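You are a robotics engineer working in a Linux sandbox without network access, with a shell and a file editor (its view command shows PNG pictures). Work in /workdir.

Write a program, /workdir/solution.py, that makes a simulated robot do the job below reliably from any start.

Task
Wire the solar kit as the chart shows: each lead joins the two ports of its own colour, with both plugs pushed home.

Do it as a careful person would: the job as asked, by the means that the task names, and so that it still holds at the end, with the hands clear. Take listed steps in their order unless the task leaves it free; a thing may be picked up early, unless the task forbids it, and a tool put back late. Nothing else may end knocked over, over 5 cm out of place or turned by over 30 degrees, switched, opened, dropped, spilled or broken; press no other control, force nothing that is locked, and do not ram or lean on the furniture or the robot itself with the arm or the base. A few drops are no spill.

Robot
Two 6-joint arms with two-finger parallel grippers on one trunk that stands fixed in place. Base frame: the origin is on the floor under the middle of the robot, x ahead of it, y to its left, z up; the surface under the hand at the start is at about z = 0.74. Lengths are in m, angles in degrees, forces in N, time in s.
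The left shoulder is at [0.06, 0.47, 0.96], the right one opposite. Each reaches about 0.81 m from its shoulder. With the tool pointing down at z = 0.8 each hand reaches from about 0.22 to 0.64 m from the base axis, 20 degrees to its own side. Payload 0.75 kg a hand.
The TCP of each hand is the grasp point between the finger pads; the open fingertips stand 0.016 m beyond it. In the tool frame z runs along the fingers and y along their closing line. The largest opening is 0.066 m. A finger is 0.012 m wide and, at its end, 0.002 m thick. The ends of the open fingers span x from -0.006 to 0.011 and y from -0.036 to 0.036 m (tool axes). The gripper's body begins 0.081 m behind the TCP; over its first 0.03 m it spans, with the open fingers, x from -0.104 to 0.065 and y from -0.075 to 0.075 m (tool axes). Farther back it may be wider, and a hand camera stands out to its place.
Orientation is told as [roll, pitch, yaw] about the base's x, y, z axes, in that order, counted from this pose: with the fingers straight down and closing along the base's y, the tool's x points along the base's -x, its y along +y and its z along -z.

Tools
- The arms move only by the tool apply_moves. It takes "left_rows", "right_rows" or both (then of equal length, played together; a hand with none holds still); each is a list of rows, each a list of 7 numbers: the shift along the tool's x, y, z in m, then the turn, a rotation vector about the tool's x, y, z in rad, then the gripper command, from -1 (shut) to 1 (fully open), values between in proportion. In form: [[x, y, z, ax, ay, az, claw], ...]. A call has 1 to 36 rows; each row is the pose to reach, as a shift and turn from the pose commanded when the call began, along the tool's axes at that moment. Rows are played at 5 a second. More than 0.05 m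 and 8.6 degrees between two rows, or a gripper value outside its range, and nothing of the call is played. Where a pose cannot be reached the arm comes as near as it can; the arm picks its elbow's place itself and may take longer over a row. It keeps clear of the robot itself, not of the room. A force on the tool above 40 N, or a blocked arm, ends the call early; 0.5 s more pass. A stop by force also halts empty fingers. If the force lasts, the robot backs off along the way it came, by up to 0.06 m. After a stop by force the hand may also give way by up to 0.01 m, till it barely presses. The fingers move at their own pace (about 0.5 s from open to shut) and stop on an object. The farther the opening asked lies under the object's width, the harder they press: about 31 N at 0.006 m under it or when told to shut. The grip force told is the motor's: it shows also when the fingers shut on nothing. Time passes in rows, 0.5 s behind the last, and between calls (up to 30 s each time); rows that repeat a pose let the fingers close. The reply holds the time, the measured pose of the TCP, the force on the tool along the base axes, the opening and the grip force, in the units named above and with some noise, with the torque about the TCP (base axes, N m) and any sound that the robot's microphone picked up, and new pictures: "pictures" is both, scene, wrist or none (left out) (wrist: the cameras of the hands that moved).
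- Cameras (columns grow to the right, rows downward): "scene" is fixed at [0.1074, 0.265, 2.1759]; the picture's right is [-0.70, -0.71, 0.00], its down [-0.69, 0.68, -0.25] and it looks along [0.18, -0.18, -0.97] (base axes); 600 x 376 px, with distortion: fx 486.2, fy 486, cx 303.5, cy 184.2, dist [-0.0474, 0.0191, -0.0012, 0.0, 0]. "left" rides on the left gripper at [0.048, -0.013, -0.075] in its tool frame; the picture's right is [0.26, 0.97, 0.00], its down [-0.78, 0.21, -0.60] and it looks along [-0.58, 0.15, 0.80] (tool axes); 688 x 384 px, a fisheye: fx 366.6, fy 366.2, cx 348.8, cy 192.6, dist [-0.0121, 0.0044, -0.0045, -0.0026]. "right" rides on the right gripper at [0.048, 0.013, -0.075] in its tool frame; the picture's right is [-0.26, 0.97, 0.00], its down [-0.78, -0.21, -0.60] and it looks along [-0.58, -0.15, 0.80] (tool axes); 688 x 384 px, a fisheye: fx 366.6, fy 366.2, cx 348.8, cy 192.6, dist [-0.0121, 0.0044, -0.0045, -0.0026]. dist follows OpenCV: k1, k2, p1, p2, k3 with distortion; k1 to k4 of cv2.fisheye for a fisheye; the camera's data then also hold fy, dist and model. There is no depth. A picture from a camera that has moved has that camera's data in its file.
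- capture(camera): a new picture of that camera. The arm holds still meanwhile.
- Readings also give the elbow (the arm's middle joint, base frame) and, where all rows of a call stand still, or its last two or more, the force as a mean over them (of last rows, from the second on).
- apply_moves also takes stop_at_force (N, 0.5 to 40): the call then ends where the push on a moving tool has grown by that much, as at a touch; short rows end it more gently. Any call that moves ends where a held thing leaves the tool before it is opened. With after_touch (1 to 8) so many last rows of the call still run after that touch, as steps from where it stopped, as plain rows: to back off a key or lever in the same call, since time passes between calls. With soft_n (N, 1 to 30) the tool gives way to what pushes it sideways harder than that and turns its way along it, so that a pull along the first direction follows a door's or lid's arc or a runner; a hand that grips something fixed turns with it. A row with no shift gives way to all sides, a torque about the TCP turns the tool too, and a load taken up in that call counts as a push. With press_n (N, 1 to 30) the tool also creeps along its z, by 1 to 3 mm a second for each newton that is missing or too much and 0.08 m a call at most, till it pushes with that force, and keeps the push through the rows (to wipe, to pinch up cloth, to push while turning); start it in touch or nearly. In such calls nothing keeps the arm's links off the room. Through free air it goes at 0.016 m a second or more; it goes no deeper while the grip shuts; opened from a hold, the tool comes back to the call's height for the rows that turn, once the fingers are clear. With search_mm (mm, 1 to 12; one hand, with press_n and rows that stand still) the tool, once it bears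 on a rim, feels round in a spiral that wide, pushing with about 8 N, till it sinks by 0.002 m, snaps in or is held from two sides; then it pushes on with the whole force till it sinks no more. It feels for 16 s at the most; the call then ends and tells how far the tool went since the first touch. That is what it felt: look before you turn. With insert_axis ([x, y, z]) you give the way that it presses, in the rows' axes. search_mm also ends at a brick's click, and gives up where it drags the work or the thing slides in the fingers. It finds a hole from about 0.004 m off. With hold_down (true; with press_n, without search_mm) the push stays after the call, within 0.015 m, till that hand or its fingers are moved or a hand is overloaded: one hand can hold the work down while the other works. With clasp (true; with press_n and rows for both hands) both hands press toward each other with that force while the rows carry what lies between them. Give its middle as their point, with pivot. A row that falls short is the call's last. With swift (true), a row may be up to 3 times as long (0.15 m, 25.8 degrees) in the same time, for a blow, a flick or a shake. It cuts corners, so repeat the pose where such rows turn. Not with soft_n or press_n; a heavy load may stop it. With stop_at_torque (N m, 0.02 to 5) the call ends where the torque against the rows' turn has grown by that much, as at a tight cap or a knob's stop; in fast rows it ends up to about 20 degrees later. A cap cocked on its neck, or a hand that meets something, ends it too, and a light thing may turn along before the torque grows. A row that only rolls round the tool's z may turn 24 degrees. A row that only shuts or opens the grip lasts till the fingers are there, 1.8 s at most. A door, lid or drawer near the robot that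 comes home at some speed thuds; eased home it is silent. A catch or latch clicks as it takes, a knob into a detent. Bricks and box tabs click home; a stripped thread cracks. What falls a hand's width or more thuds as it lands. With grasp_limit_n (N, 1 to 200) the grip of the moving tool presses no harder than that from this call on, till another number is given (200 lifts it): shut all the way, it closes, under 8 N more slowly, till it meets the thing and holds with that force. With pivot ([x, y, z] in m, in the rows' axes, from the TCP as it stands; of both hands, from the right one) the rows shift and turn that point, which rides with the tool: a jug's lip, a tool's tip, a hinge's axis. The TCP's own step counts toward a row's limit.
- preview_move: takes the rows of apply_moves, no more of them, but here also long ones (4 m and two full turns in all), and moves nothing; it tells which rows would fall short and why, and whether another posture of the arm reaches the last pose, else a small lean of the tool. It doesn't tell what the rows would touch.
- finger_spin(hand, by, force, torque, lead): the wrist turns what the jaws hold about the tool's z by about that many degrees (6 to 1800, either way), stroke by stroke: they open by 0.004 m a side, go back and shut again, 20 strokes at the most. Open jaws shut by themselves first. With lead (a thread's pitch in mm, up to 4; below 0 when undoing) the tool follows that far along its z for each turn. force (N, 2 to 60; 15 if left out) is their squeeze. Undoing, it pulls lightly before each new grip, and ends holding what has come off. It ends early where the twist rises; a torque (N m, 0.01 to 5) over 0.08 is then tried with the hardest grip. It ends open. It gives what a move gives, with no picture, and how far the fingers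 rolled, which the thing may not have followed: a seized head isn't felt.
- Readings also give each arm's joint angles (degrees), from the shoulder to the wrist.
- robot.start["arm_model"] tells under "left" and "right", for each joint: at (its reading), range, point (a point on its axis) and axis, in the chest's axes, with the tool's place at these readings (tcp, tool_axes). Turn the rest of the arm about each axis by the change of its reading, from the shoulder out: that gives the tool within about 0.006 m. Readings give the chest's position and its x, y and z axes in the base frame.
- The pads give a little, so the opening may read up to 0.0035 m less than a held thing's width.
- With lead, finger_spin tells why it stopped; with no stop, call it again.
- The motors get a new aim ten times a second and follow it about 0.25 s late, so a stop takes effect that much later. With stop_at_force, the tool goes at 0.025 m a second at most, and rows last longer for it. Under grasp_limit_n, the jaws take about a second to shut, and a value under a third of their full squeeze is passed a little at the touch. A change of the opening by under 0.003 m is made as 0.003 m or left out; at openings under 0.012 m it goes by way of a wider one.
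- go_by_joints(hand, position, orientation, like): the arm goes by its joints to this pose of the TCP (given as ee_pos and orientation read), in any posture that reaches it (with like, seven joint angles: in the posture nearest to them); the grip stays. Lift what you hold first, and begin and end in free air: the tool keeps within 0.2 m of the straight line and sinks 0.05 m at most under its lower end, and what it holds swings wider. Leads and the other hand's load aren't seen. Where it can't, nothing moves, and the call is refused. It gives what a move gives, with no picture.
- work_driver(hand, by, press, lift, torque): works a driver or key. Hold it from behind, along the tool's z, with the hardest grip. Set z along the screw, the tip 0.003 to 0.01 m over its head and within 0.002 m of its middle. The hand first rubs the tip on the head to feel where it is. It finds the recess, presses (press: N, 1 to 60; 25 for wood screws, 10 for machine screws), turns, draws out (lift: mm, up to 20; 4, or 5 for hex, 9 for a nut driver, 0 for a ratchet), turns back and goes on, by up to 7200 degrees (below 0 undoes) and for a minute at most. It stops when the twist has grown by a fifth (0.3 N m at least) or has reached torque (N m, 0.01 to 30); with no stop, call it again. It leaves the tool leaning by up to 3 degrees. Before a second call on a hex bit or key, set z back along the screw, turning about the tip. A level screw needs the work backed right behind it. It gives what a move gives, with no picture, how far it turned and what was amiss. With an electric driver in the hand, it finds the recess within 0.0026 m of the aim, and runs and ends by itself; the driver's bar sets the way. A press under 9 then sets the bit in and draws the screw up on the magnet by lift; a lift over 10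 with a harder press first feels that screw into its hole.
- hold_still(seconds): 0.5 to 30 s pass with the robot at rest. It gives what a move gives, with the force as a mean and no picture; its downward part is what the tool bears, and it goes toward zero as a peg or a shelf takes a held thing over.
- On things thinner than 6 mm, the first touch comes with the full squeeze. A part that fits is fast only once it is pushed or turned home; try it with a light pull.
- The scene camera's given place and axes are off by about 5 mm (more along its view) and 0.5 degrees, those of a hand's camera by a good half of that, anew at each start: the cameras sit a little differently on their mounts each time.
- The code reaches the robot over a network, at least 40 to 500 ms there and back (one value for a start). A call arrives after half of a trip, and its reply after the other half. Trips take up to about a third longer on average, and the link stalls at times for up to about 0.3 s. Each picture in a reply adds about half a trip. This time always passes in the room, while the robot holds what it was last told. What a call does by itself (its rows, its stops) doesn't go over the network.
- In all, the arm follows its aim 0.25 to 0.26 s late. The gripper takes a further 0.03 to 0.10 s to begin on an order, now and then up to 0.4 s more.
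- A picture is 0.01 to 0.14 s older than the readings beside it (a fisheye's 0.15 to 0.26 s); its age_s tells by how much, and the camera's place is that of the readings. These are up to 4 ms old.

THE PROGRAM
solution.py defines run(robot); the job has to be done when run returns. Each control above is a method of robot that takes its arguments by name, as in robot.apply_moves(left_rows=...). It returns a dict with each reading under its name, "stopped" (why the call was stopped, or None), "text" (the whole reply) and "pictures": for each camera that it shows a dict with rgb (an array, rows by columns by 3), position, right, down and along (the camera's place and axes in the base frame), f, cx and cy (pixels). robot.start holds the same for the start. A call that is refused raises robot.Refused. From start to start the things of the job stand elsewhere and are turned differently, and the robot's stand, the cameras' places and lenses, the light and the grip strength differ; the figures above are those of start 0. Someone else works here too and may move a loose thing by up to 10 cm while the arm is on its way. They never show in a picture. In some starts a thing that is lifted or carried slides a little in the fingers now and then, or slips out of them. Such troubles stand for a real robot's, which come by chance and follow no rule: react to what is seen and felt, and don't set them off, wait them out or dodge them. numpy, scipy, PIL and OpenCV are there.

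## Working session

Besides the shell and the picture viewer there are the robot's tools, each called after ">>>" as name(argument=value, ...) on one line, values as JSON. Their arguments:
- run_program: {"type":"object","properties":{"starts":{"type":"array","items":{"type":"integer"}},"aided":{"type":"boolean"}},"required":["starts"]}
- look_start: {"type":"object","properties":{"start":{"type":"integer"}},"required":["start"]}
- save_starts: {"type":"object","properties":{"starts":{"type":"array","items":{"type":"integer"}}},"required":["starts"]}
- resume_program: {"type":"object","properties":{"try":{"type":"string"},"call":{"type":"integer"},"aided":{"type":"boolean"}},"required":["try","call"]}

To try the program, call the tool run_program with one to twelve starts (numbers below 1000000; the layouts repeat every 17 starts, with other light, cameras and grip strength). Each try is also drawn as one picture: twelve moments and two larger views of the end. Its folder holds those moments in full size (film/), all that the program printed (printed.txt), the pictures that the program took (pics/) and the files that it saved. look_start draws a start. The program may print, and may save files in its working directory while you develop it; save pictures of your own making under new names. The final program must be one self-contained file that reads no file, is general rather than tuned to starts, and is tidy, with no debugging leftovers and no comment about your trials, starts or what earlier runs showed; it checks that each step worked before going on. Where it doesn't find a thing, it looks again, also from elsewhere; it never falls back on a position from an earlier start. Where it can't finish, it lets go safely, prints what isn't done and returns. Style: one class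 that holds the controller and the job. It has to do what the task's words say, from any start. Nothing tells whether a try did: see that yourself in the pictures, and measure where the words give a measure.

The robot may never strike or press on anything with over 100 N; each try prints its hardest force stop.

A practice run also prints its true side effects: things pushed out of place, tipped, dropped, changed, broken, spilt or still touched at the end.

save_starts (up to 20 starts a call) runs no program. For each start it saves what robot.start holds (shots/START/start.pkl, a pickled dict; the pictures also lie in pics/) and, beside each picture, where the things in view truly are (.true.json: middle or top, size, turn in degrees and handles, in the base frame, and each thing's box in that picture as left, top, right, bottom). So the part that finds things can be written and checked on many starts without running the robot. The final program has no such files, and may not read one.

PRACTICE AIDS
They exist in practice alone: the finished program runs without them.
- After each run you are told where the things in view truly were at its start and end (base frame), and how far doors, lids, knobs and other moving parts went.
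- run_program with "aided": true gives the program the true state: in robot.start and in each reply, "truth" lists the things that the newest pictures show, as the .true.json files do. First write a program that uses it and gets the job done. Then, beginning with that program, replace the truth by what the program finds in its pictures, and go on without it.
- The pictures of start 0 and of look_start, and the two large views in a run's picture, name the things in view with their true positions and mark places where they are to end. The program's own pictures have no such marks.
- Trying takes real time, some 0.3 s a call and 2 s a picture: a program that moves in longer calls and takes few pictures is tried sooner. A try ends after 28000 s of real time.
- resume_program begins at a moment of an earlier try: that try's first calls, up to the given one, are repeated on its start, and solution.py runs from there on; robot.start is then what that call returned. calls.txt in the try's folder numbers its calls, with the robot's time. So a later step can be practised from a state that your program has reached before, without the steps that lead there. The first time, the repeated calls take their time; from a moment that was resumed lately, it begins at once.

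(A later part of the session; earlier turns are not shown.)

```bash
cd /workdir && ls && ls src dev runs && wc -l src/*.py && cat build.sh && cat src/a_head.py
```

```text
__pycache__
build.sh
dev
pics
runs
shots
solution.py
src
start0
dev:
a_head_v1.py
b_robot_v1.py
b_zjob_v1.py
b_zjob_v2.py
ba.py
ba_003_start3.pkl
base.py
base2.py
cal3.py
colstat.pkl
colstat.py
dry.py
env.py
err3.pkl
errfit.py
fitdev.py
fric.py
kin.py
lib.py
m0.png
m1.png
m2.png
mask.png
mkstate.py
montage.py
o.png
o2.png
plugfit.py
resume.txt
rings.py
s0_left.png
s0_right.png
s0_scene.png
sfm.py
sfm_003_start3.pkl
sol.py
state.pkl
t.py
t1.py
t2.py
t_cal.py
truth.py
v.png
x1.py
x2.py
x3.py
x4.py
x_base.py
x_exp_v1.py

runs:
002_start3
003_start3
004_start3
005_start3
007_start3
008_start3
009_start3
010_start3
011_start3
012_start3
013_start11
013_start3

src:
a_head.py
a_plug.py
b_robot.py
b_zjob.py
z_dev.py
  317 src/a_head.py
  179 src/a_plug.py
  220 src/b_robot.py
  393 src/b_zjob.py
  114 src/z_dev.py
 1223 total
#!/bin/sh
# usage: build.sh [extra files]   (no argument: the clean program)
cd /workdir && cat src/[ab]_*.py "$@" > solution.py && python -m py_compile solution.py && wc -l solution.py
"""Wire the solar kit: each lead joins the two ports of its own colour.

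The hand cameras and the joints are calibrated on the ports' rings. Each plug is then found
on the table, gripped by its sides, measured in the fingers, pushed home and looked at again.
"""
from itertools import product
from types import SimpleNamespace as Record

import cv2
import numpy as np
from scipy import ndimage
from scipy.optimize import least_squares
from scipy.spatial.transform import Rotation

HANDS = ("left", "right")
SIDE = {"left": 1, "right": -1}
JOINTS = [0, 1, 3, 4, 5, 6]
FINGERS_DOWN = np.diag([-1.0, 1.0, -1.0, 1.0])
FULL_OPENING = 0.066
MOST_LAG = np.array([0.02, 0.02, 0.02, 0.05, 0.05, 0.05])
JOINT_STIFFNESS = np.array([70.0, 130.0, 180.0, 55.0, 150.0, 30.0])
MOST_WAIST_TORQUE = 8.0

# The kit's parts (m). A plug's frame lies in the middle of its body, with x toward the pin.
TABLE = 0.74
PORT_HEIGHT = 0.042
RING_RADIUS = 0.0127
BODY = np.array([0.015, 0.007, 0.007])
ROUNDING = 0.0025
PIN_LENGTH, PIN_RADIUS = 0.010, 0.0024
SLEEVE_LENGTH, SLEEVE_RADII = 0.010, (0.0045, 0.0032)
PIN_TIP = np.array([BODY[0] + PIN_LENGTH, 0, 0])
LEAD_REACH = 0.40
LYING = TABLE + BODY[2]
TABLE_BACK, TABLE_HALF_WIDTH = 0.2, 0.58
WOOD = (167, 121, 75)
COLOURS = {
    "yellow": (200, 156, 28), "red": (175, 48, 38), "white": (205, 196, 182),
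    "orange": (195, 97, 32), "green": (52, 122, 59), "blue": (58, 88, 150),
    "purple": (108, 56, 130),
}
CONTROLLER_HALF_WIDTH = 0.14
STAND_FRONT = 0.19
OBSTACLE_TOPS = (0.945, 0.915, 0.845, 0.85)
GRIPPER_CORNERS = np.array([
    (x, side * y, z, 1) for side in (-1, 1) for z in (-0.081, -0.135)
    for x, y in ((-0.104, 0.025), (-0.03, 0.075), (0.03, 0.075), (0.065, 0.04))])

# Camera stations for the left hand, mirrored for the right: x, y, z, lean, yaw and roll.
STATIONS = [(0.36, 0.33, 0.92, 22, 0, 0), (0.42, 0.40, 0.87, 20, -20, 12),
            (0.43, 0.30, 0.84, 30, 25, -15), (0.42, 0.24, 0.88, 36, -5, 20),
            (0.44, 0.16, 0.85, 38, 20, -10), (0.42, 0.10, 0.84, 18, -20, 0),
            (0.45, 0.05, 0.86, 38, 0, 15)]
TRAVEL_HEIGHT = 0.87
GRIP_POINT = (-0.004, 0, 0.0145)
LEANS = (47, 44, 40, 35, 30, 26)
NARROW_OPENING = 0.025
HOME_GAP = 0.001
PUSH_FORCES = (3, 8, 13, 17, 21, 24, 27)
FINGERTIP = (-0.006, 0, 0.016)

# How far a plug may be from where it is expected, along and about its own axes.
DOUBT_LYING = np.r_[0.005, 0.005, 0.0015, np.radians([2, 3, 10])]
DOUBT_PROPPED = np.r_[0.004, 0.004, 0.003, np.radians([12, 7, 10])]
DOUBT_HELD = np.r_[0.003, 0.0015, 0.003, np.radians([1.5, 6, 1.5])]
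DOUBT_SEATED = np.r_[0.005, 0.0005, 0.0005, np.radians([4, 1, 1])]


class Trouble(Exception):
    """A step did not work."""


# ---------------------------------------------------------------- geometry

def frame(position=(0, 0, 0), turn=(0, 0, 0)):
    """Pose from a position and a rotation vector."""
    pose = np.eye(4)
    pose[:3, :3] = cv2.Rodrigues(np.array(turn, float))[0]
    pose[:3, 3] = position
    return pose


def turned(roll=0.0, pitch=0.0, yaw=0.0, at=(0, 0, 0)):
    """Pose from angles in degrees about the fixed x, y and z axes."""
    return frame(at, Rotation.from_euler("xyz", [roll, pitch, yaw], degrees=True).as_rotvec())


def inverse(pose):
    back = np.eye(4)
    back[:3, :3] = pose[:3, :3].T
    back[:3, 3] = -pose[:3, :3].T @ pose[:3, 3]
    return back


def carried(pose, points):
    return np.asarray(points) @ pose[:3, :3].T + pose[:3, 3]


def gap(goal, pose):
    """Shift and rotation vector, in the base's axes, that take pose to goal."""
    turn = Rotation.from_matrix(goal[:3, :3] @ pose[:3, :3].T).as_rotvec()
    return np.r_[goal[:3, 3] - pose[:3, 3], turn]


def distance(first, second):
    return np.linalg.norm(first[:3, 3] - second[:3, 3])


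def nudged(pose, step):
    """The pose after a shift, or a shift and a turn, in the base's axes."""
    moved = pose.copy()
    moved[:3, 3] += step[:3]
    if len(step) > 3:
        moved[:3, :3] = frame(turn=step[3:])[:3, :3] @ pose[:3, :3]
    return moved


def unit(vectors):
    return vectors / np.linalg.norm(vectors, axis=-1, keepdims=True)


def swivel(axis, angles):
    """Rotation matrices about one axis."""
    cross, angle = np.cross(np.eye(3), axis), np.asarray(angles)[..., None, None]
    return np.eye(3) + np.sin(angle) * cross + (1 - np.cos(angle)) * (cross @ cross)


def angle_about(axis, first, second):
    return np.arctan2(np.cross(first, second) @ axis,
                      (first * second).sum(-1) - (first @ axis) * (second @ axis))


def shifted(pose, x=0.0, y=0.0, z=0.0):
    """The pose, or a stack of poses, after a shift along its own axes."""
    return pose @ frame((x, y, z))


def raised(pose, height):
    return frame((0, 0, height)) @ pose


def heading(pose):
    return np.degrees(np.arctan2(pose[1, 0], pose[0, 0]))


def lean_of(hold):
    return np.degrees(np.arctan2(hold[0, 2], -hold[2, 2]))


def hand_pose(position, lean, yaw=0.0, roll=0.0):
    """Tool pose with the fingers leaning forward from straight down by lean degrees."""
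    return turned(roll, 0, yaw, position) @ turned(pitch=-lean) @ FINGERS_DOWN


# ---------------------------------------------------------------- arms

def read_arm(model, chest):
    tool = np.eye(4)
    tool[:3, :3] = Rotation.from_matrix(np.array(model["tool_axes"]).T).as_matrix()
    tool[:3, 3] = np.add(model["tcp"], chest)
    return Record(at=np.radians(model["at"])[JOINTS], range=np.radians(model["range"])[JOINTS],
                  points=np.array(model["point"])[JOINTS] + chest,
                  axes=unit(np.array(model["axis"])[JOINTS]), tool=tool)


def links(arm, angles):
    """How each link has moved from the model's posture; angles may be a stack of postures."""
    change = np.asarray(angles) - arm.at
    moved, chain = np.eye(4), []
    for index, (axis, point) in enumerate(zip(arm.axes, arm.points)):
        joint = np.tile(np.eye(4), change.shape[:-1] + (1, 1))
        joint[..., :3, :3] = swivel(axis, change[..., index])
        joint[..., :3, 3] = point - joint[..., :3, :3] @ point
        moved = moved @ joint
        chain.append(moved)
    return chain


def tool_at(arm, angles):
    return links(arm, angles)[-1] @ arm.tool


def solve_joints(arm, goals):
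    """Joint angles for a tool pose or a stack of them, elbow up; NaN where out of reach."""
    motion = goals @ inverse(arm.tool)
    shoulder, elbow, wrist = arm.points[[1, 2, 4]]
    upper, fore = np.linalg.norm([elbow - shoulder, wrist - elbow], axis=1)
    centre = (motion @ np.r_[wrist, 1])[..., :3] - shoulder
    angles = np.tile(arm.at, centre.shape[:-1] + (1,))

    def before(joint, vectors):
        return np.einsum("...ij,...i->...j", links(arm, angles)[joint - 1][..., :3, :3], vectors)

    def bent(joint, vector):
        return swivel(arm.axes[joint], angles[..., joint] - arm.at[joint]) @ vector

    angles[..., 0] += angle_about(arm.axes[0], wrist - shoulder, centre)
    cosine = ((centre ** 2).sum(-1) - upper ** 2 - fore ** 2) / (2 * upper * fore)
    angles[..., 2] += np.arccos(np.where(np.abs(cosine) < 1, cosine, np.nan))
    angles[..., 2] -= angle_about(arm.axes[2], elbow - shoulder, wrist - elbow)
    angles[..., 1] += angle_about(arm.axes[1], elbow - shoulder + bent(2, wrist - elbow),
                                  before(1, centre))
    pointing = before(3, motion[..., :3, :3] @ arm.axes[5])
    angles[..., 4] = np.arccos(np.clip(pointing @ arm.axes[3], -1, 1))
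    angles[..., 3] += angle_about(arm.axes[3], bent(4, arm.axes[5]), pointing)
    angles[..., 5] += angle_about(arm.axes[5], arm.axes[4],
                                  before(5, motion[..., :3, :3] @ arm.axes[4]))
    return (angles + np.pi) % (2 * np.pi) - np.pi


def levers(arm, angles, point):
    """How a point on the tool moves with each joint."""
    return np.array([np.cross(link[:3, :3] @ axis, point - carried(link, centre))
                     for link, axis, centre in zip(links(arm, angles), arm.axes, arm.points)])


def joint_margin(arm, angles):
    """Degrees left to the nearest joint stop, stretched elbow or straight wrist."""
    lowest = np.maximum(arm.range[:, 0], np.radians([-180, -180, 25, -180, 5, -180]))
    margin = np.minimum(angles - lowest, arm.range[:, 1] - angles).min(-1)
    return np.nan_to_num(np.degrees(margin), nan=-180)


# ---------------------------------------------------------------- pictures

def project(view, points):
    """Pixels of base-frame points in a hand camera's fisheye picture."""
    local = (np.asarray(points) - view.pose[:3, 3]) @ view.pose[:3, :3]
    radius = np.hypot(local[..., 0], local[..., 1]) + 1e-12
    angle = np.minimum(np.arctan2(radius, local[..., 2]), 1.3)
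    bent = angle * np.polyval(view.lens, angle ** 2)
    return local[..., :2] * (bent / radius)[..., None] * view.focal + view.middle


def rays(view, pixels):
    """Base-frame directions of a hand camera's pixels."""
    flat = (np.asarray(pixels, float) - view.middle) / view.focal
    bent = np.linalg.norm(flat, axis=-1, keepdims=True) + 1e-12
    angle = bent
    for _ in range(6):
        angle = bent / np.polyval(view.lens, angle ** 2)
    return np.concatenate([flat / bent * np.sin(angle), np.cos(angle)], -1) @ view.pose[:3, :3].T


def in_picture(view, pixels):
    return ((pixels > 1) & (pixels < np.flip(view.rgb.shape[:2]) - 2)).all(-1)


def sample(image, pixels):
    """The image's values at these pixels; zero outside it."""
    grid = np.asarray(pixels, np.float32)
    flat = grid if grid.ndim == 3 else grid.reshape(1, -1, 2)
    values = cv2.remap(image, flat[..., 0], flat[..., 1], cv2.INTER_LINEAR)
    return values.reshape(grid.shape[:-1] + image.shape[2:])


def chroma(rgb):
    """Colour with the brightness taken out."""
    rgb = np.asarray(rgb, np.float32) + 4
    return rgb / rgb.sum(-1, keepdims=True)


def colour_name(rgb):
    """The lead colour nearest in hue, or white where there is little hue."""
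    hue, saturation, _ = cv2.cvtColor(np.float32([[rgb, *COLOURS.values()]]), cv2.COLOR_RGB2HSV)[0].T
    if saturation[0] < 0.33 and not 190 < hue[0] < 330:
        return "white"
    apart = np.abs((hue[1:] - hue[0] + 180) % 360 - 180) + 360 * (saturation[1:] < 0.33)
    return list(COLOURS)[apart.argmin()]


def fit_circle(points):
    terms = np.c_[2 * points, np.ones(len(points))]
    *middle, rest = np.linalg.lstsq(terms, (points ** 2).sum(1), rcond=None)[0]
    radius = np.sqrt(rest + np.dot(middle, middle))
    return np.array(middle), radius, np.abs(np.linalg.norm(points - middle, axis=1) - radius)


def find_rings(view, face):
    """Whole port rings in a picture. The ports lie in the yz plane of the pose face."""
    axes, eye = face[:3, :3], view.pose[:3, 3]
    light = cv2.GaussianBlur(view.rgb.max(2), (0, 0), 0.7)
    angles = np.linspace(0, 2 * np.pi, 48, endpoint=False)
    spokes = np.c_[np.cos(angles), np.sin(angles)]
    scale = np.linspace(0.72, 1.3, 40)

    def toward(flat):
        return np.concatenate([np.ones(flat.shape[:-1] + (1,)), flat], -1) @ axes.T

    rings = []
    for level in np.geomspace(45, 190, 10):
        outlines, tree = cv2.findContours((light > level).astype(np.uint8), cv2.RETR_CCOMP,
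                                          cv2.CHAIN_APPROX_NONE)
        for outline, (_, _, hole, parent) in zip(outlines, tree[0] if outlines else []):
            if parent >= 0 or hole < 0 or not 40 < len(outline) < 500:
                continue
            ahead = rays(view, outline[:, 0]) @ axes
            if ahead[:, 0].min() < 0.45:
                continue
            middle, radius, error = fit_circle(ahead[:, 1:] / ahead[:, :1])
            if error.mean() > 0.06 * radius or any(
                    np.linalg.norm(middle - ring.flat) < radius for ring in rings):
                continue
            for _ in range(2):
                flat = middle + radius * scale[None, :, None] * spokes[:, None]
                colours = sample(view.rgb, project(view, eye + toward(flat)))
                colour = np.median(colours[:, :4], (0, 1))
                profile = colours[..., colour.argmax()]
                half = (profile[:, :4].mean(1) + profile[:, -12:].min(1)) / 2
                edge = [np.interp(-h, np.maximum.accumulate(-p), scale)
                        for h, p in zip(half, profile)]
                middle, radius, error = fit_circle(middle + radius * np.c_[edge] * spokes)
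            hub = sample(light, project(view, eye + toward(middle + 0.4 * radius * spokes)))
            if error.max() < 0.07 * radius and np.median(hub) < 0.75 * colour.max():
                rings.append(Record(flat=middle, rgb=colour, ray=unit(toward(middle)),
                                    place=eye + toward(middle) * RING_RADIUS / radius))
    return rings
```

```bash
cd /workdir && cat src/a_plug.py src/b_robot.py
```

```text
# ---------------------------------------------------------------- plugs in pictures

def plug_distance(points):
    """How far points in a plug's frame lie outside its body, pin, sleeve and cord."""
    body = np.linalg.norm(np.maximum(np.abs(points) - BODY + ROUNDING, 0), axis=-1) - ROUNDING
    radius = np.interp(-points[..., 0] - BODY[0], [-0.001, 0, SLEEVE_LENGTH],
                       [PIN_RADIUS, *SLEEVE_RADII])
    stem = np.linalg.norm(points[..., 1:], axis=-1) - radius
    return np.minimum(body, np.maximum(stem, points[..., 0] - BODY[0] - PIN_LENGTH))


def plug_edges():
    """The rounded edges of body and sleeve, as middles, directions and radii."""
    edges = [(np.insert(signs, axis, share) * (BODY - ROUNDING), np.eye(3)[axis], ROUNDING)
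             for axis, count in enumerate((10, 6, 6)) for signs in product((-1.0, 1.0), repeat=2)
             for share in np.linspace(-1, 1, count)]
    edges += [((-BODY[0] - share * SLEEVE_LENGTH, 0, 0), np.eye(3)[0],
               np.interp(share, (0, 1), SLEEVE_RADII)) for share in np.linspace(0.25, 0.9, 4)]
    return [np.array(column) for column in zip(*edges * 2)]


PLUG_EDGES = plug_edges()


def plug_outline(eye):
    """Points on a plug's outline and their normals, for an eye; all in the plug's frame."""
    middles, along, radii = PLUG_EDGES
    normals = unit(np.cross(middles - eye, along))
    normals[len(normals) // 2:] *= -1
    points = middles + radii[:, None] * normals
    past = unit(points - eye)[:, None] * np.linspace(-0.05, 0.05, 41)[:, None]
    free = plug_distance(past + (points + 0.0007 * normals)[:, None]).min(1) > 0.0005
    return points[free], normals[free]


def likeness(rgb, colour):
    """High where pixels look like a lead of this colour."""
    apart = np.linalg.norm(chroma(rgb) - chroma(COLOURS[colour]), axis=-1)
    light = np.log(rgb.sum(-1) + 30)
    return (0.07 if colour == "white" else 0.02) * light - np.minimum(apart, 0.22)


def fit_plug(view, colour, guess, doubt, reach=0.004):
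    """Fit a plug's outline to a picture, from a guess with this doubt in its own axes.

    The score is the share of the outline that lies on an edge of the plug's colour."""
    if colour not in view.likeness:
        view.likeness[colour] = likeness(view.smooth, colour)
    image, change = view.likeness[colour], np.zeros(6)
    for wide in reach * np.array([1, 0.7, 0.5, 0.35, 0.25, 0.25]):
        pose = guess @ frame(change[:3], change[3:])
        eye = carried(inverse(pose), view.pose[:3, 3])
        points, normals = plug_outline(eye)
        pixel = np.linalg.norm(eye) / view.focal[0]
        steps = np.arange(-wide - 3 * pixel, wide + 3 * pixel, pixel / 3)
        pixels = project(view, carried(pose, points[:, None] + steps[:, None] * normals[:, None]))
        fall = -7.5 * ndimage.gaussian_filter1d(sample(image, pixels), 3, order=1, mode="nearest")
        best = (fall * np.exp(-0.5 * (steps / (1.2 * wide)) ** 2)).argmax(1)
        weight = np.clip(fall[np.arange(len(best)), best] / 0.03, 0, 1)
        sharp = np.linalg.norm(np.gradient(sample(view.smooth, pixels), axis=1), axis=-1)
        best = (sharp * np.exp(-0.5 * ((steps - steps[best, None]) / (2 * pixel)) ** 2)).argmax(1)
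        weight *= in_picture(view, pixels).all(1)
        slopes = np.c_[normals, np.cross(points, normals)]
        step, noise = np.zeros(6), max(1.4 * pixel, 0.0003)
        for _ in range(8):
            error = steps[best] - slopes @ step
            trust = slopes.T * weight / (1 + (error / max(wide / 3, noise / 2)) ** 2) / noise ** 2
            step = np.linalg.solve(trust @ slopes + np.diag(doubt ** -2.0),
                                   trust @ steps[best] - change / doubt ** 2)
        change += step
    agrees = weight * (np.abs(error) < max(1.5 * pixel, 0.0005))
    return Record(colour=colour, pose=guess @ frame(change[:3], change[3:]), score=float(agrees.mean()))


def best_fit(view, colour, likely, doubt, others, wider):
    """Fit from the likely pose and, if that fits poorly, from other guesses with a wider doubt."""
    best = fit_plug(view, colour, likely, doubt)
    if best.score < 0.8:
        other = max((fit_plug(view, colour, guess, wider) for guess in others),
                    key=lambda plug: plug.score)
        best = other if other.score > best.score + 0.08 else best
    return best


def lead_pixels(view):
    """For each pixel the index of the lead colour that it shows, or -1."""
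    rgb = view.smooth
    tint = chroma(rgb)
    plain = rgb[np.linalg.norm(tint - chroma(WOOD), axis=-1) < 0.07]
    wood = np.median(plain, 0) if len(plain) > 2000 else np.array(WOOD)
    apart = np.stack([np.linalg.norm(tint - chroma(colour), axis=-1)
                      for colour in (wood, *COLOURS.values())], -1)
    labels = apart.argmin(-1) - 1
    dim = np.where(labels == list(COLOURS).index("white"), rgb[..., 2] < 1.2 * wood[2],
                   rgb.max(-1) < 0.25 * wood[0])
    labels[dim] = -1
    return labels.astype(np.float32)


def labels_at(view, points):
    """The lead colours that a picture shows at these places; -1 for none, NaN outside it."""
    pixels = project(view, points)
    inside = in_picture(view, pixels)
    column, row = np.moveaxis(np.where(inside[..., None], pixels.round(), 0).astype(int), -1, 0)
    return np.where(inside, view.labels[row, column], np.nan)


def hidden_by(view, pose, points, beyond=0.002):
    """Whether the camera sees these points through a plug at this pose, or close by it."""
    eye, points = (carried(inverse(pose), place) for place in (view.pose[:3, 3], points))
    along = np.linalg.norm(eye) + np.arange(-0.03, 0.031, 0.003)[:, None]
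    return plug_distance(eye + unit(points - eye)[..., None, :] * along).min(-1) < beyond


def crowding(view, plug):
    """Share of the room that the fingers need at a plug in which other things lie."""
    beside, top = (carried(plug.pose, list(product(np.arange(-0.02, 0.015, 0.002), across, [z])))
                   for across, z in ((np.r_[-16:-8:2, 10:18:2] / 1000, -0.003),
                                     ((-0.003, 0, 0.003), BODY[2])))
    cords = labels_at(view, beside[~hidden_by(view, plug.pose, beside)]) >= 0
    over = labels_at(view, top[hidden_by(view, plug.pose, top, -0.001)])
    return cords.mean() + np.mean((over >= 0) & (over != list(COLOURS).index(plug.colour)))


def clutter(view, spots):
    """Share of the room for a plug at each of these poses that is taken, or out of sight."""
    near = np.array(list(product(np.arange(-0.04, 0.031, 0.002), np.arange(-0.024, 0.025, 0.002),
                                 [-0.004], [1])))
    weight = np.exp(-plug_distance(near[:, :3]).clip(0) / 0.006)
    return ~(labels_at(view, np.einsum("nij,kj->nki", spots, near)[..., :3]) < 0) @ weight / weight.sum()


def find_plugs(view, kit_front, seated):
    """The plugs that lie on the table near the camera, leaving out the seated ones."""
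    eye = view.pose[:3, 3]
    places = np.stack(np.meshgrid(np.arange(TABLE_BACK, kit_front - 0.008, 0.002),
                                  np.arange(-0.3, 0.3, 0.002) + eye[1], [LYING]), -1)[:, :, 0]
    labels = labels_at(view, places)
    near = np.linalg.norm(places - eye, axis=-1) < 1.6 * (eye[2] - TABLE)
    near &= np.abs(places[..., 1]) < TABLE_HALF_WIDTH
    within = [(x, y, 0.002, 1.0) for x in (-0.012, -0.004, 0.004, 0.012) for y in (-0.005, 0.005)]
    within += [(x, 0, z, 1.2) for x, z in ((-0.020, 0), (-0.025, 0), (-0.030, -0.001))]
    around = [(x, y, 0, -0.6) for x in (-0.026, -0.010, 0.010) for y in (-0.014, 0.014)]
    around += [(0.026, y, 0, -1.0) for y in (-0.004, 0, 0.004)]
    probes, worth = np.split(np.array(within + around), [3], axis=1)
    yaws = np.arange(0, 360, 10)
    probes = np.array([carried(turned(yaw=yaw), probes) for yaw in yaws])
    doubt = np.r_[0.005, 0.005, 0.001, np.radians([2, 2, 15])]
    plugs = []
    for index, colour in enumerate(COLOURS):
        middles = places[ndimage.binary_erosion(labels == index, np.ones((4, 4))) & near]
        middles = middles[::1 + len(middles) // 600]
        for other in seated:
            if other.colour == colour:
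                middles = middles[~hidden_by(view, other.pose, middles)]
        match = (labels_at(view, middles[:, None, None] + probes) == index) @ worth[:, 0]
        for _ in range(4):
            if not match.size or match.max() < 6.5:
                break
            place, turn = np.unravel_index(match.argmax(), match.shape)
            plug = fit_plug(view, colour, turned(yaw=yaws[turn], at=middles[place]), doubt)
            match[np.linalg.norm(middles - middles[place], axis=1) < 0.008] = 0
            if plug.score > 0.55 and all(plug_distance(carried(
                    inverse(other.pose), plug.pose[:3, 3])) > 0.004 for other in plugs):
                plug.crowding = crowding(view, plug)
                plugs.append(plug)
                match[plug_distance(carried(inverse(plug.pose), middles)) < 0.005] = 0
    return plugs


def next_aim(misses):
    """Where a hole most likely is, across a port, given where the pin did not go in."""
    places = np.stack(np.meshgrid(*[np.arange(-0.004, 0.0041, 0.00025)] * 2), -1)
    chance = np.exp(-0.5 * (places ** 2).sum(-1) / 0.0012 ** 2)
    for miss in misses:
        chance *= 1 - 0.85 * np.exp(-(((places - miss) ** 2).sum(-1) / 0.0018 ** 2) ** 2)
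    return places.reshape(-1, 2)[ndimage.gaussian_filter(chance, 4).argmax()]


class SolarKitWiring:
    """Controller for both arms, and the job."""

    def __init__(self, robot):
        self.robot = robot
        self.reading = robot.start
        chest = np.array(robot.start["chest position"])
        self.arm = {hand: read_arm(robot.start["arm_model"][hand], chest) for hand in HANDS}
        self.errors = {hand: np.zeros(12) for hand in HANDS}
        self.aim = {hand: self.read_pose(hand) for hand in HANDS}
        self.goal = dict(self.aim)
        self.lag = {hand: np.zeros(6) for hand in HANDS}
        self.opening = {hand: FULL_OPENING for hand in HANDS}
        self.face = np.eye(4)
        self.middle = 0.0
        self.ports = []
        self.loose = []
        self.held = {}
        self.sightings = []

    # ------------------------------------------------------------ where the hands are

    def joints(self, hand):
        return np.radians(self.reading[hand + "_joint angles"])[JOINTS]

    def read_pose(self, hand):
        angles, place = self.reading[hand + "_orientation"], self.reading[hand + "_ee_pos"]
        return turned(*angles, at=place) @ FINGERS_DOWN

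    def correction(self, hand, angles, errors=None):
        """The motion from a hand's pose as the motors read it to its true pose."""
        offsets = (self.errors[hand] if errors is None else errors)[:6]
        arm = self.arm[hand]
        return links(arm, angles + offsets)[-1] @ np.linalg.inv(links(arm, angles)[-1])

    def pose(self, hand):
        return self.correction(hand, self.joints(hand)) @ self.read_pose(hand)

    def posture(self, hand, poses):
        """Joint readings for a true tool pose, or a stack of them."""
        return solve_joints(self.arm[hand], poses) - self.errors[hand][:6]

    def margin(self, hand, poses):
        """Degrees that the joints have to spare at these poses; below zero where one is barred."""
        corners = np.einsum("...ij,kj->...ki", poses, GRIPPER_CORNERS)[..., :3]
        depth, along, _ = np.moveaxis(carried(inverse(self.face), corners), -1, 0)
        tall = np.abs(along - self.middle) > CONTROLLER_HALF_WIDTH
        floor = np.select([tall & (depth > 0.014), tall & (depth > -0.002), depth > -0.004,
                           corners[..., 0] < STAND_FRONT], OBSTACLE_TOPS, TABLE + 0.02)
        margin = joint_margin(self.arm[hand], self.posture(hand, poses))
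        return np.where((corners[..., 2] > floor).all(-1), margin, -180)

    def margin_along(self, hand, first, last):
        """The same for straight strokes, on which the wrist must not swing round."""
        swing = np.abs(self.posture(hand, first) - self.posture(hand, last)).max(-1)
        margin = np.minimum(self.margin(hand, first), self.margin(hand, last))
        return np.where(swing < 1.0, margin, -180)

    # ------------------------------------------------------------ moving

    def path(self, hand, goals, pace):
        """Commands through the goals: straight where the joints allow, turning by the joints."""
        arm, pose = self.arm[hand], self.aim[hand]
        angles = solve_joints(arm, pose)
        if not np.abs(angles - self.joints(hand)).max() < 0.5:
            angles = self.joints(hand)
        commands = []
        for goal in goals:
            end = self.posture(hand, goal)
            if np.isnan(end).any():
                raise Trouble(f"the {hand} hand cannot reach {np.round(goal[:3, 3], 3)}")
            target = nudged(inverse(self.correction(hand, end)) @ goal, self.lag[hand])
            first, last = gap(pose, tool_at(arm, angles)), gap(target, tool_at(arm, end))

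            def poses(count, straight):
                shares = np.linspace(0, 1, count + 1)
                stack = np.array([nudged(tool_at(arm, angles + share * (end - angles)),
                                         first + share * (last - first)) for share in shares])
                if straight:
                    stack[:, :3, 3] = np.linspace(pose[:3, 3], target[:3, 3], count + 1)
                return stack

            straight = joint_margin(arm, solve_joints(arm, poses(20, True)[2:-2])).min() > 0
            fine = poses(20, straight)
            steps = 20 * np.array([gap(*pair) for pair in zip(fine[1:], fine)])
            shift, turn = np.linalg.norm(steps.reshape(-1, 2, 3), axis=2).max(0)
            count = int(1 + max(shift / pace, turn / 0.135, np.abs(end - angles).max() / 0.16))
            commands += list(poses(count, straight)[1:])
            pose, angles = target, end
        return commands

    def play(self, commands, **options):
        """One call of apply_moves. Tells whether all of its rows were played."""
        rows = {}
        for hand, poses in commands.items():
            claw = float(np.clip(2 * self.opening[hand] / FULL_OPENING - 1, -1, 1))
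            steps = [gap(inverse(self.aim[hand]) @ pose, np.eye(4)) for pose in poses]
            rows[hand + "_rows"] = [step.tolist() + [claw] for step in steps]
        try:
            self.reading = self.robot.apply_moves(**rows, **options)
        except self.robot.Refused as refusal:
            raise Trouble(f"a move was refused: {refusal}") from None
        whole = not self.reading["stopped"] and "out of reach" not in self.reading["text"]
        for hand in HANDS:
            if not whole:
                self.aim[hand] = self.read_pose(hand)
            elif hand in commands:
                self.aim[hand] = commands[hand][-1]
        return whole

    def move(self, goals, pace=0.035, rest=0, **options):
        """Take the hands through their lists of true poses. Tells whether they got through."""
        commands = {hand: self.path(hand, poses, pace) or [self.aim[hand]]
                    for hand, poses in goals.items()}
        count = max(map(len, commands.values())) + rest
        for hand, poses in commands.items():
            poses += poses[-1:] * (count - len(poses))
            self.goal[hand] = goals[hand][-1] if goals[hand] else self.goal[hand]
        for first in range(0, count, 36):
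            if not self.play({hand: poses[first:first + 36] for hand, poses in commands.items()},
                             **options):
                return False
        return True

    def settle(self, hand, share=1.0):
        """Learn how far the arm rests from its goal, so that the next move makes up for it."""
        miss = gap(self.goal[hand], self.pose(hand))
        self.lag[hand] = np.clip(self.lag[hand] + share * miss, -MOST_LAG, MOST_LAG)

    def stroke(self, hand, *goals, pace=0.012):
        if not self.move({hand: list(goals)}, pace, rest=1):
            raise Trouble(f"the {hand} hand was stopped on its way")

    def set_fingers(self, hand, opening):
        self.opening[hand] = opening
        self.move({hand: []}, rest=2)

    # ------------------------------------------------------------ looking and calibrating

    def look(self, hand, at_ports=False):
        """A new picture of a hand's camera; one of the ports also refines the calibration."""
        view = self.take_in(hand, self.robot.capture(camera=hand)["pictures"][hand])
        if at_ports and self.note_rings(view):
            self.calibrate()
            view.pose = self.camera(hand, view.joints, view.read, self.errors[hand])
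        return view

    def take_in(self, hand, picture):
        read = np.eye(4)
        axes = np.array([picture["right"], picture["down"], picture["along"]]).T
        read[:3, :3], read[:3, 3] = Rotation.from_matrix(axes).as_matrix(), picture["position"]
        view = Record(hand=hand, rgb=np.asarray(picture["rgb"], np.float32), read=read,
                      joints=self.joints(hand), lens=np.r_[np.flip(picture["dist"]), 1.0],
                      focal=np.array([picture["f"], picture["fy"]]),
                      middle=np.array([picture["cx"], picture["cy"]]))
        view.smooth, view.likeness = cv2.GaussianBlur(view.rgb, (0, 0), 0.7), {}
        view.labels = lead_pixels(view)
        view.pose = self.camera(hand, view.joints, read, self.errors[hand])
        return view

    def camera(self, hand, angles, read, errors):
        return self.correction(hand, angles, errors) @ read @ frame(errors[6:9], errors[9:])

    def note_rings(self, view):
        """Match the rings in a picture with the ports, adding ports not seen before."""
        count = len(self.sightings)
        for ring in find_rings(view, self.face):
            depth, along, height = carried(inverse(self.face), ring.place)
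            known = len(self.sightings) > 20
            if abs(ring.place[2] - TABLE - PORT_HEIGHT) > 0.035 or ring.place[0] > 0.7 or (
                    known and np.hypot(depth, height) > 0.025):
                continue
            colour = colour_name(ring.rgb)
            same = [port for port in self.ports
                    if port.colour == colour and abs(port.along - along) < 0.06]
            if not same:
                same = [Record(colour=colour, along=along, index=len(self.ports), seen=0,
                               roll=0, grip=None, home=False)]
                self.ports += same
            same[0].seen += 1
            self.sightings.append(Record(
                hand=view.hand, joints=view.joints, read=view.read, port=same[0].index,
                colour=colour, rgb=ring.rgb, ray=ring.ray @ view.pose[:3, :3],
                range=np.linalg.norm(ring.place - view.pose[:3, 3])))
        return len(self.sightings) > count

    def calibrate(self):
        """Fit joint offsets, camera mounts and the row of ports to all sightings of rings."""
        spread = np.r_[np.radians([1.5, 1, 1, 2, 3, 3]), [0.003] * 3, np.radians([0.35] * 3)]
        stacks = {}
        for hand in HANDS:
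            seen = [vars(s) for s in self.sightings if s.hand == hand]
            if seen:
                stacks[hand] = Record(**{key: np.array([s[key] for s in seen]) for key in seen[0]})

        def unpack(values):
            errors = dict(zip(HANDS, values[:24].reshape(2, 12)))
            return errors, frame((values[24], 0, values[25]), (0, 0, values[26])), values[27:]

        def misfit(values):
            errors, face, along = unpack(values)
            parts = [(values[25:26] - TABLE - PORT_HEIGHT) / 0.0005, values[26:27] / 0.2]
            parts += [errors[hand] / spread for hand in HANDS]
            for hand, seen in stacks.items():
                eyes = self.camera(hand, seen.joints, seen.read, errors[hand])
                offset = face[:3, 3] + np.outer(along[seen.port], face[:3, 1]) - eyes[:, :3, 3]
                local = np.einsum("nij,ni->nj", eyes[:, :3, :3], offset)
                parts += [(unit(local) - seen.ray).ravel() / 0.002,
                          (np.linalg.norm(local, axis=1) / seen.range - 1) / 0.03]
            return np.concatenate(parts)

        start = np.r_[self.errors["left"], self.errors["right"], self.face[0, 3] or 0.55,
                      TABLE + PORT_HEIGHT, np.radians(heading(self.face)),
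                      [port.along for port in self.ports]]
        fit = least_squares(misfit, start, loss="soft_l1", f_scale=2.0, x_scale=0.01, max_nfev=12)
        self.errors, self.face, along = unpack(fit.x)
        for port, place in zip(self.ports, along):
            port.along = place
```

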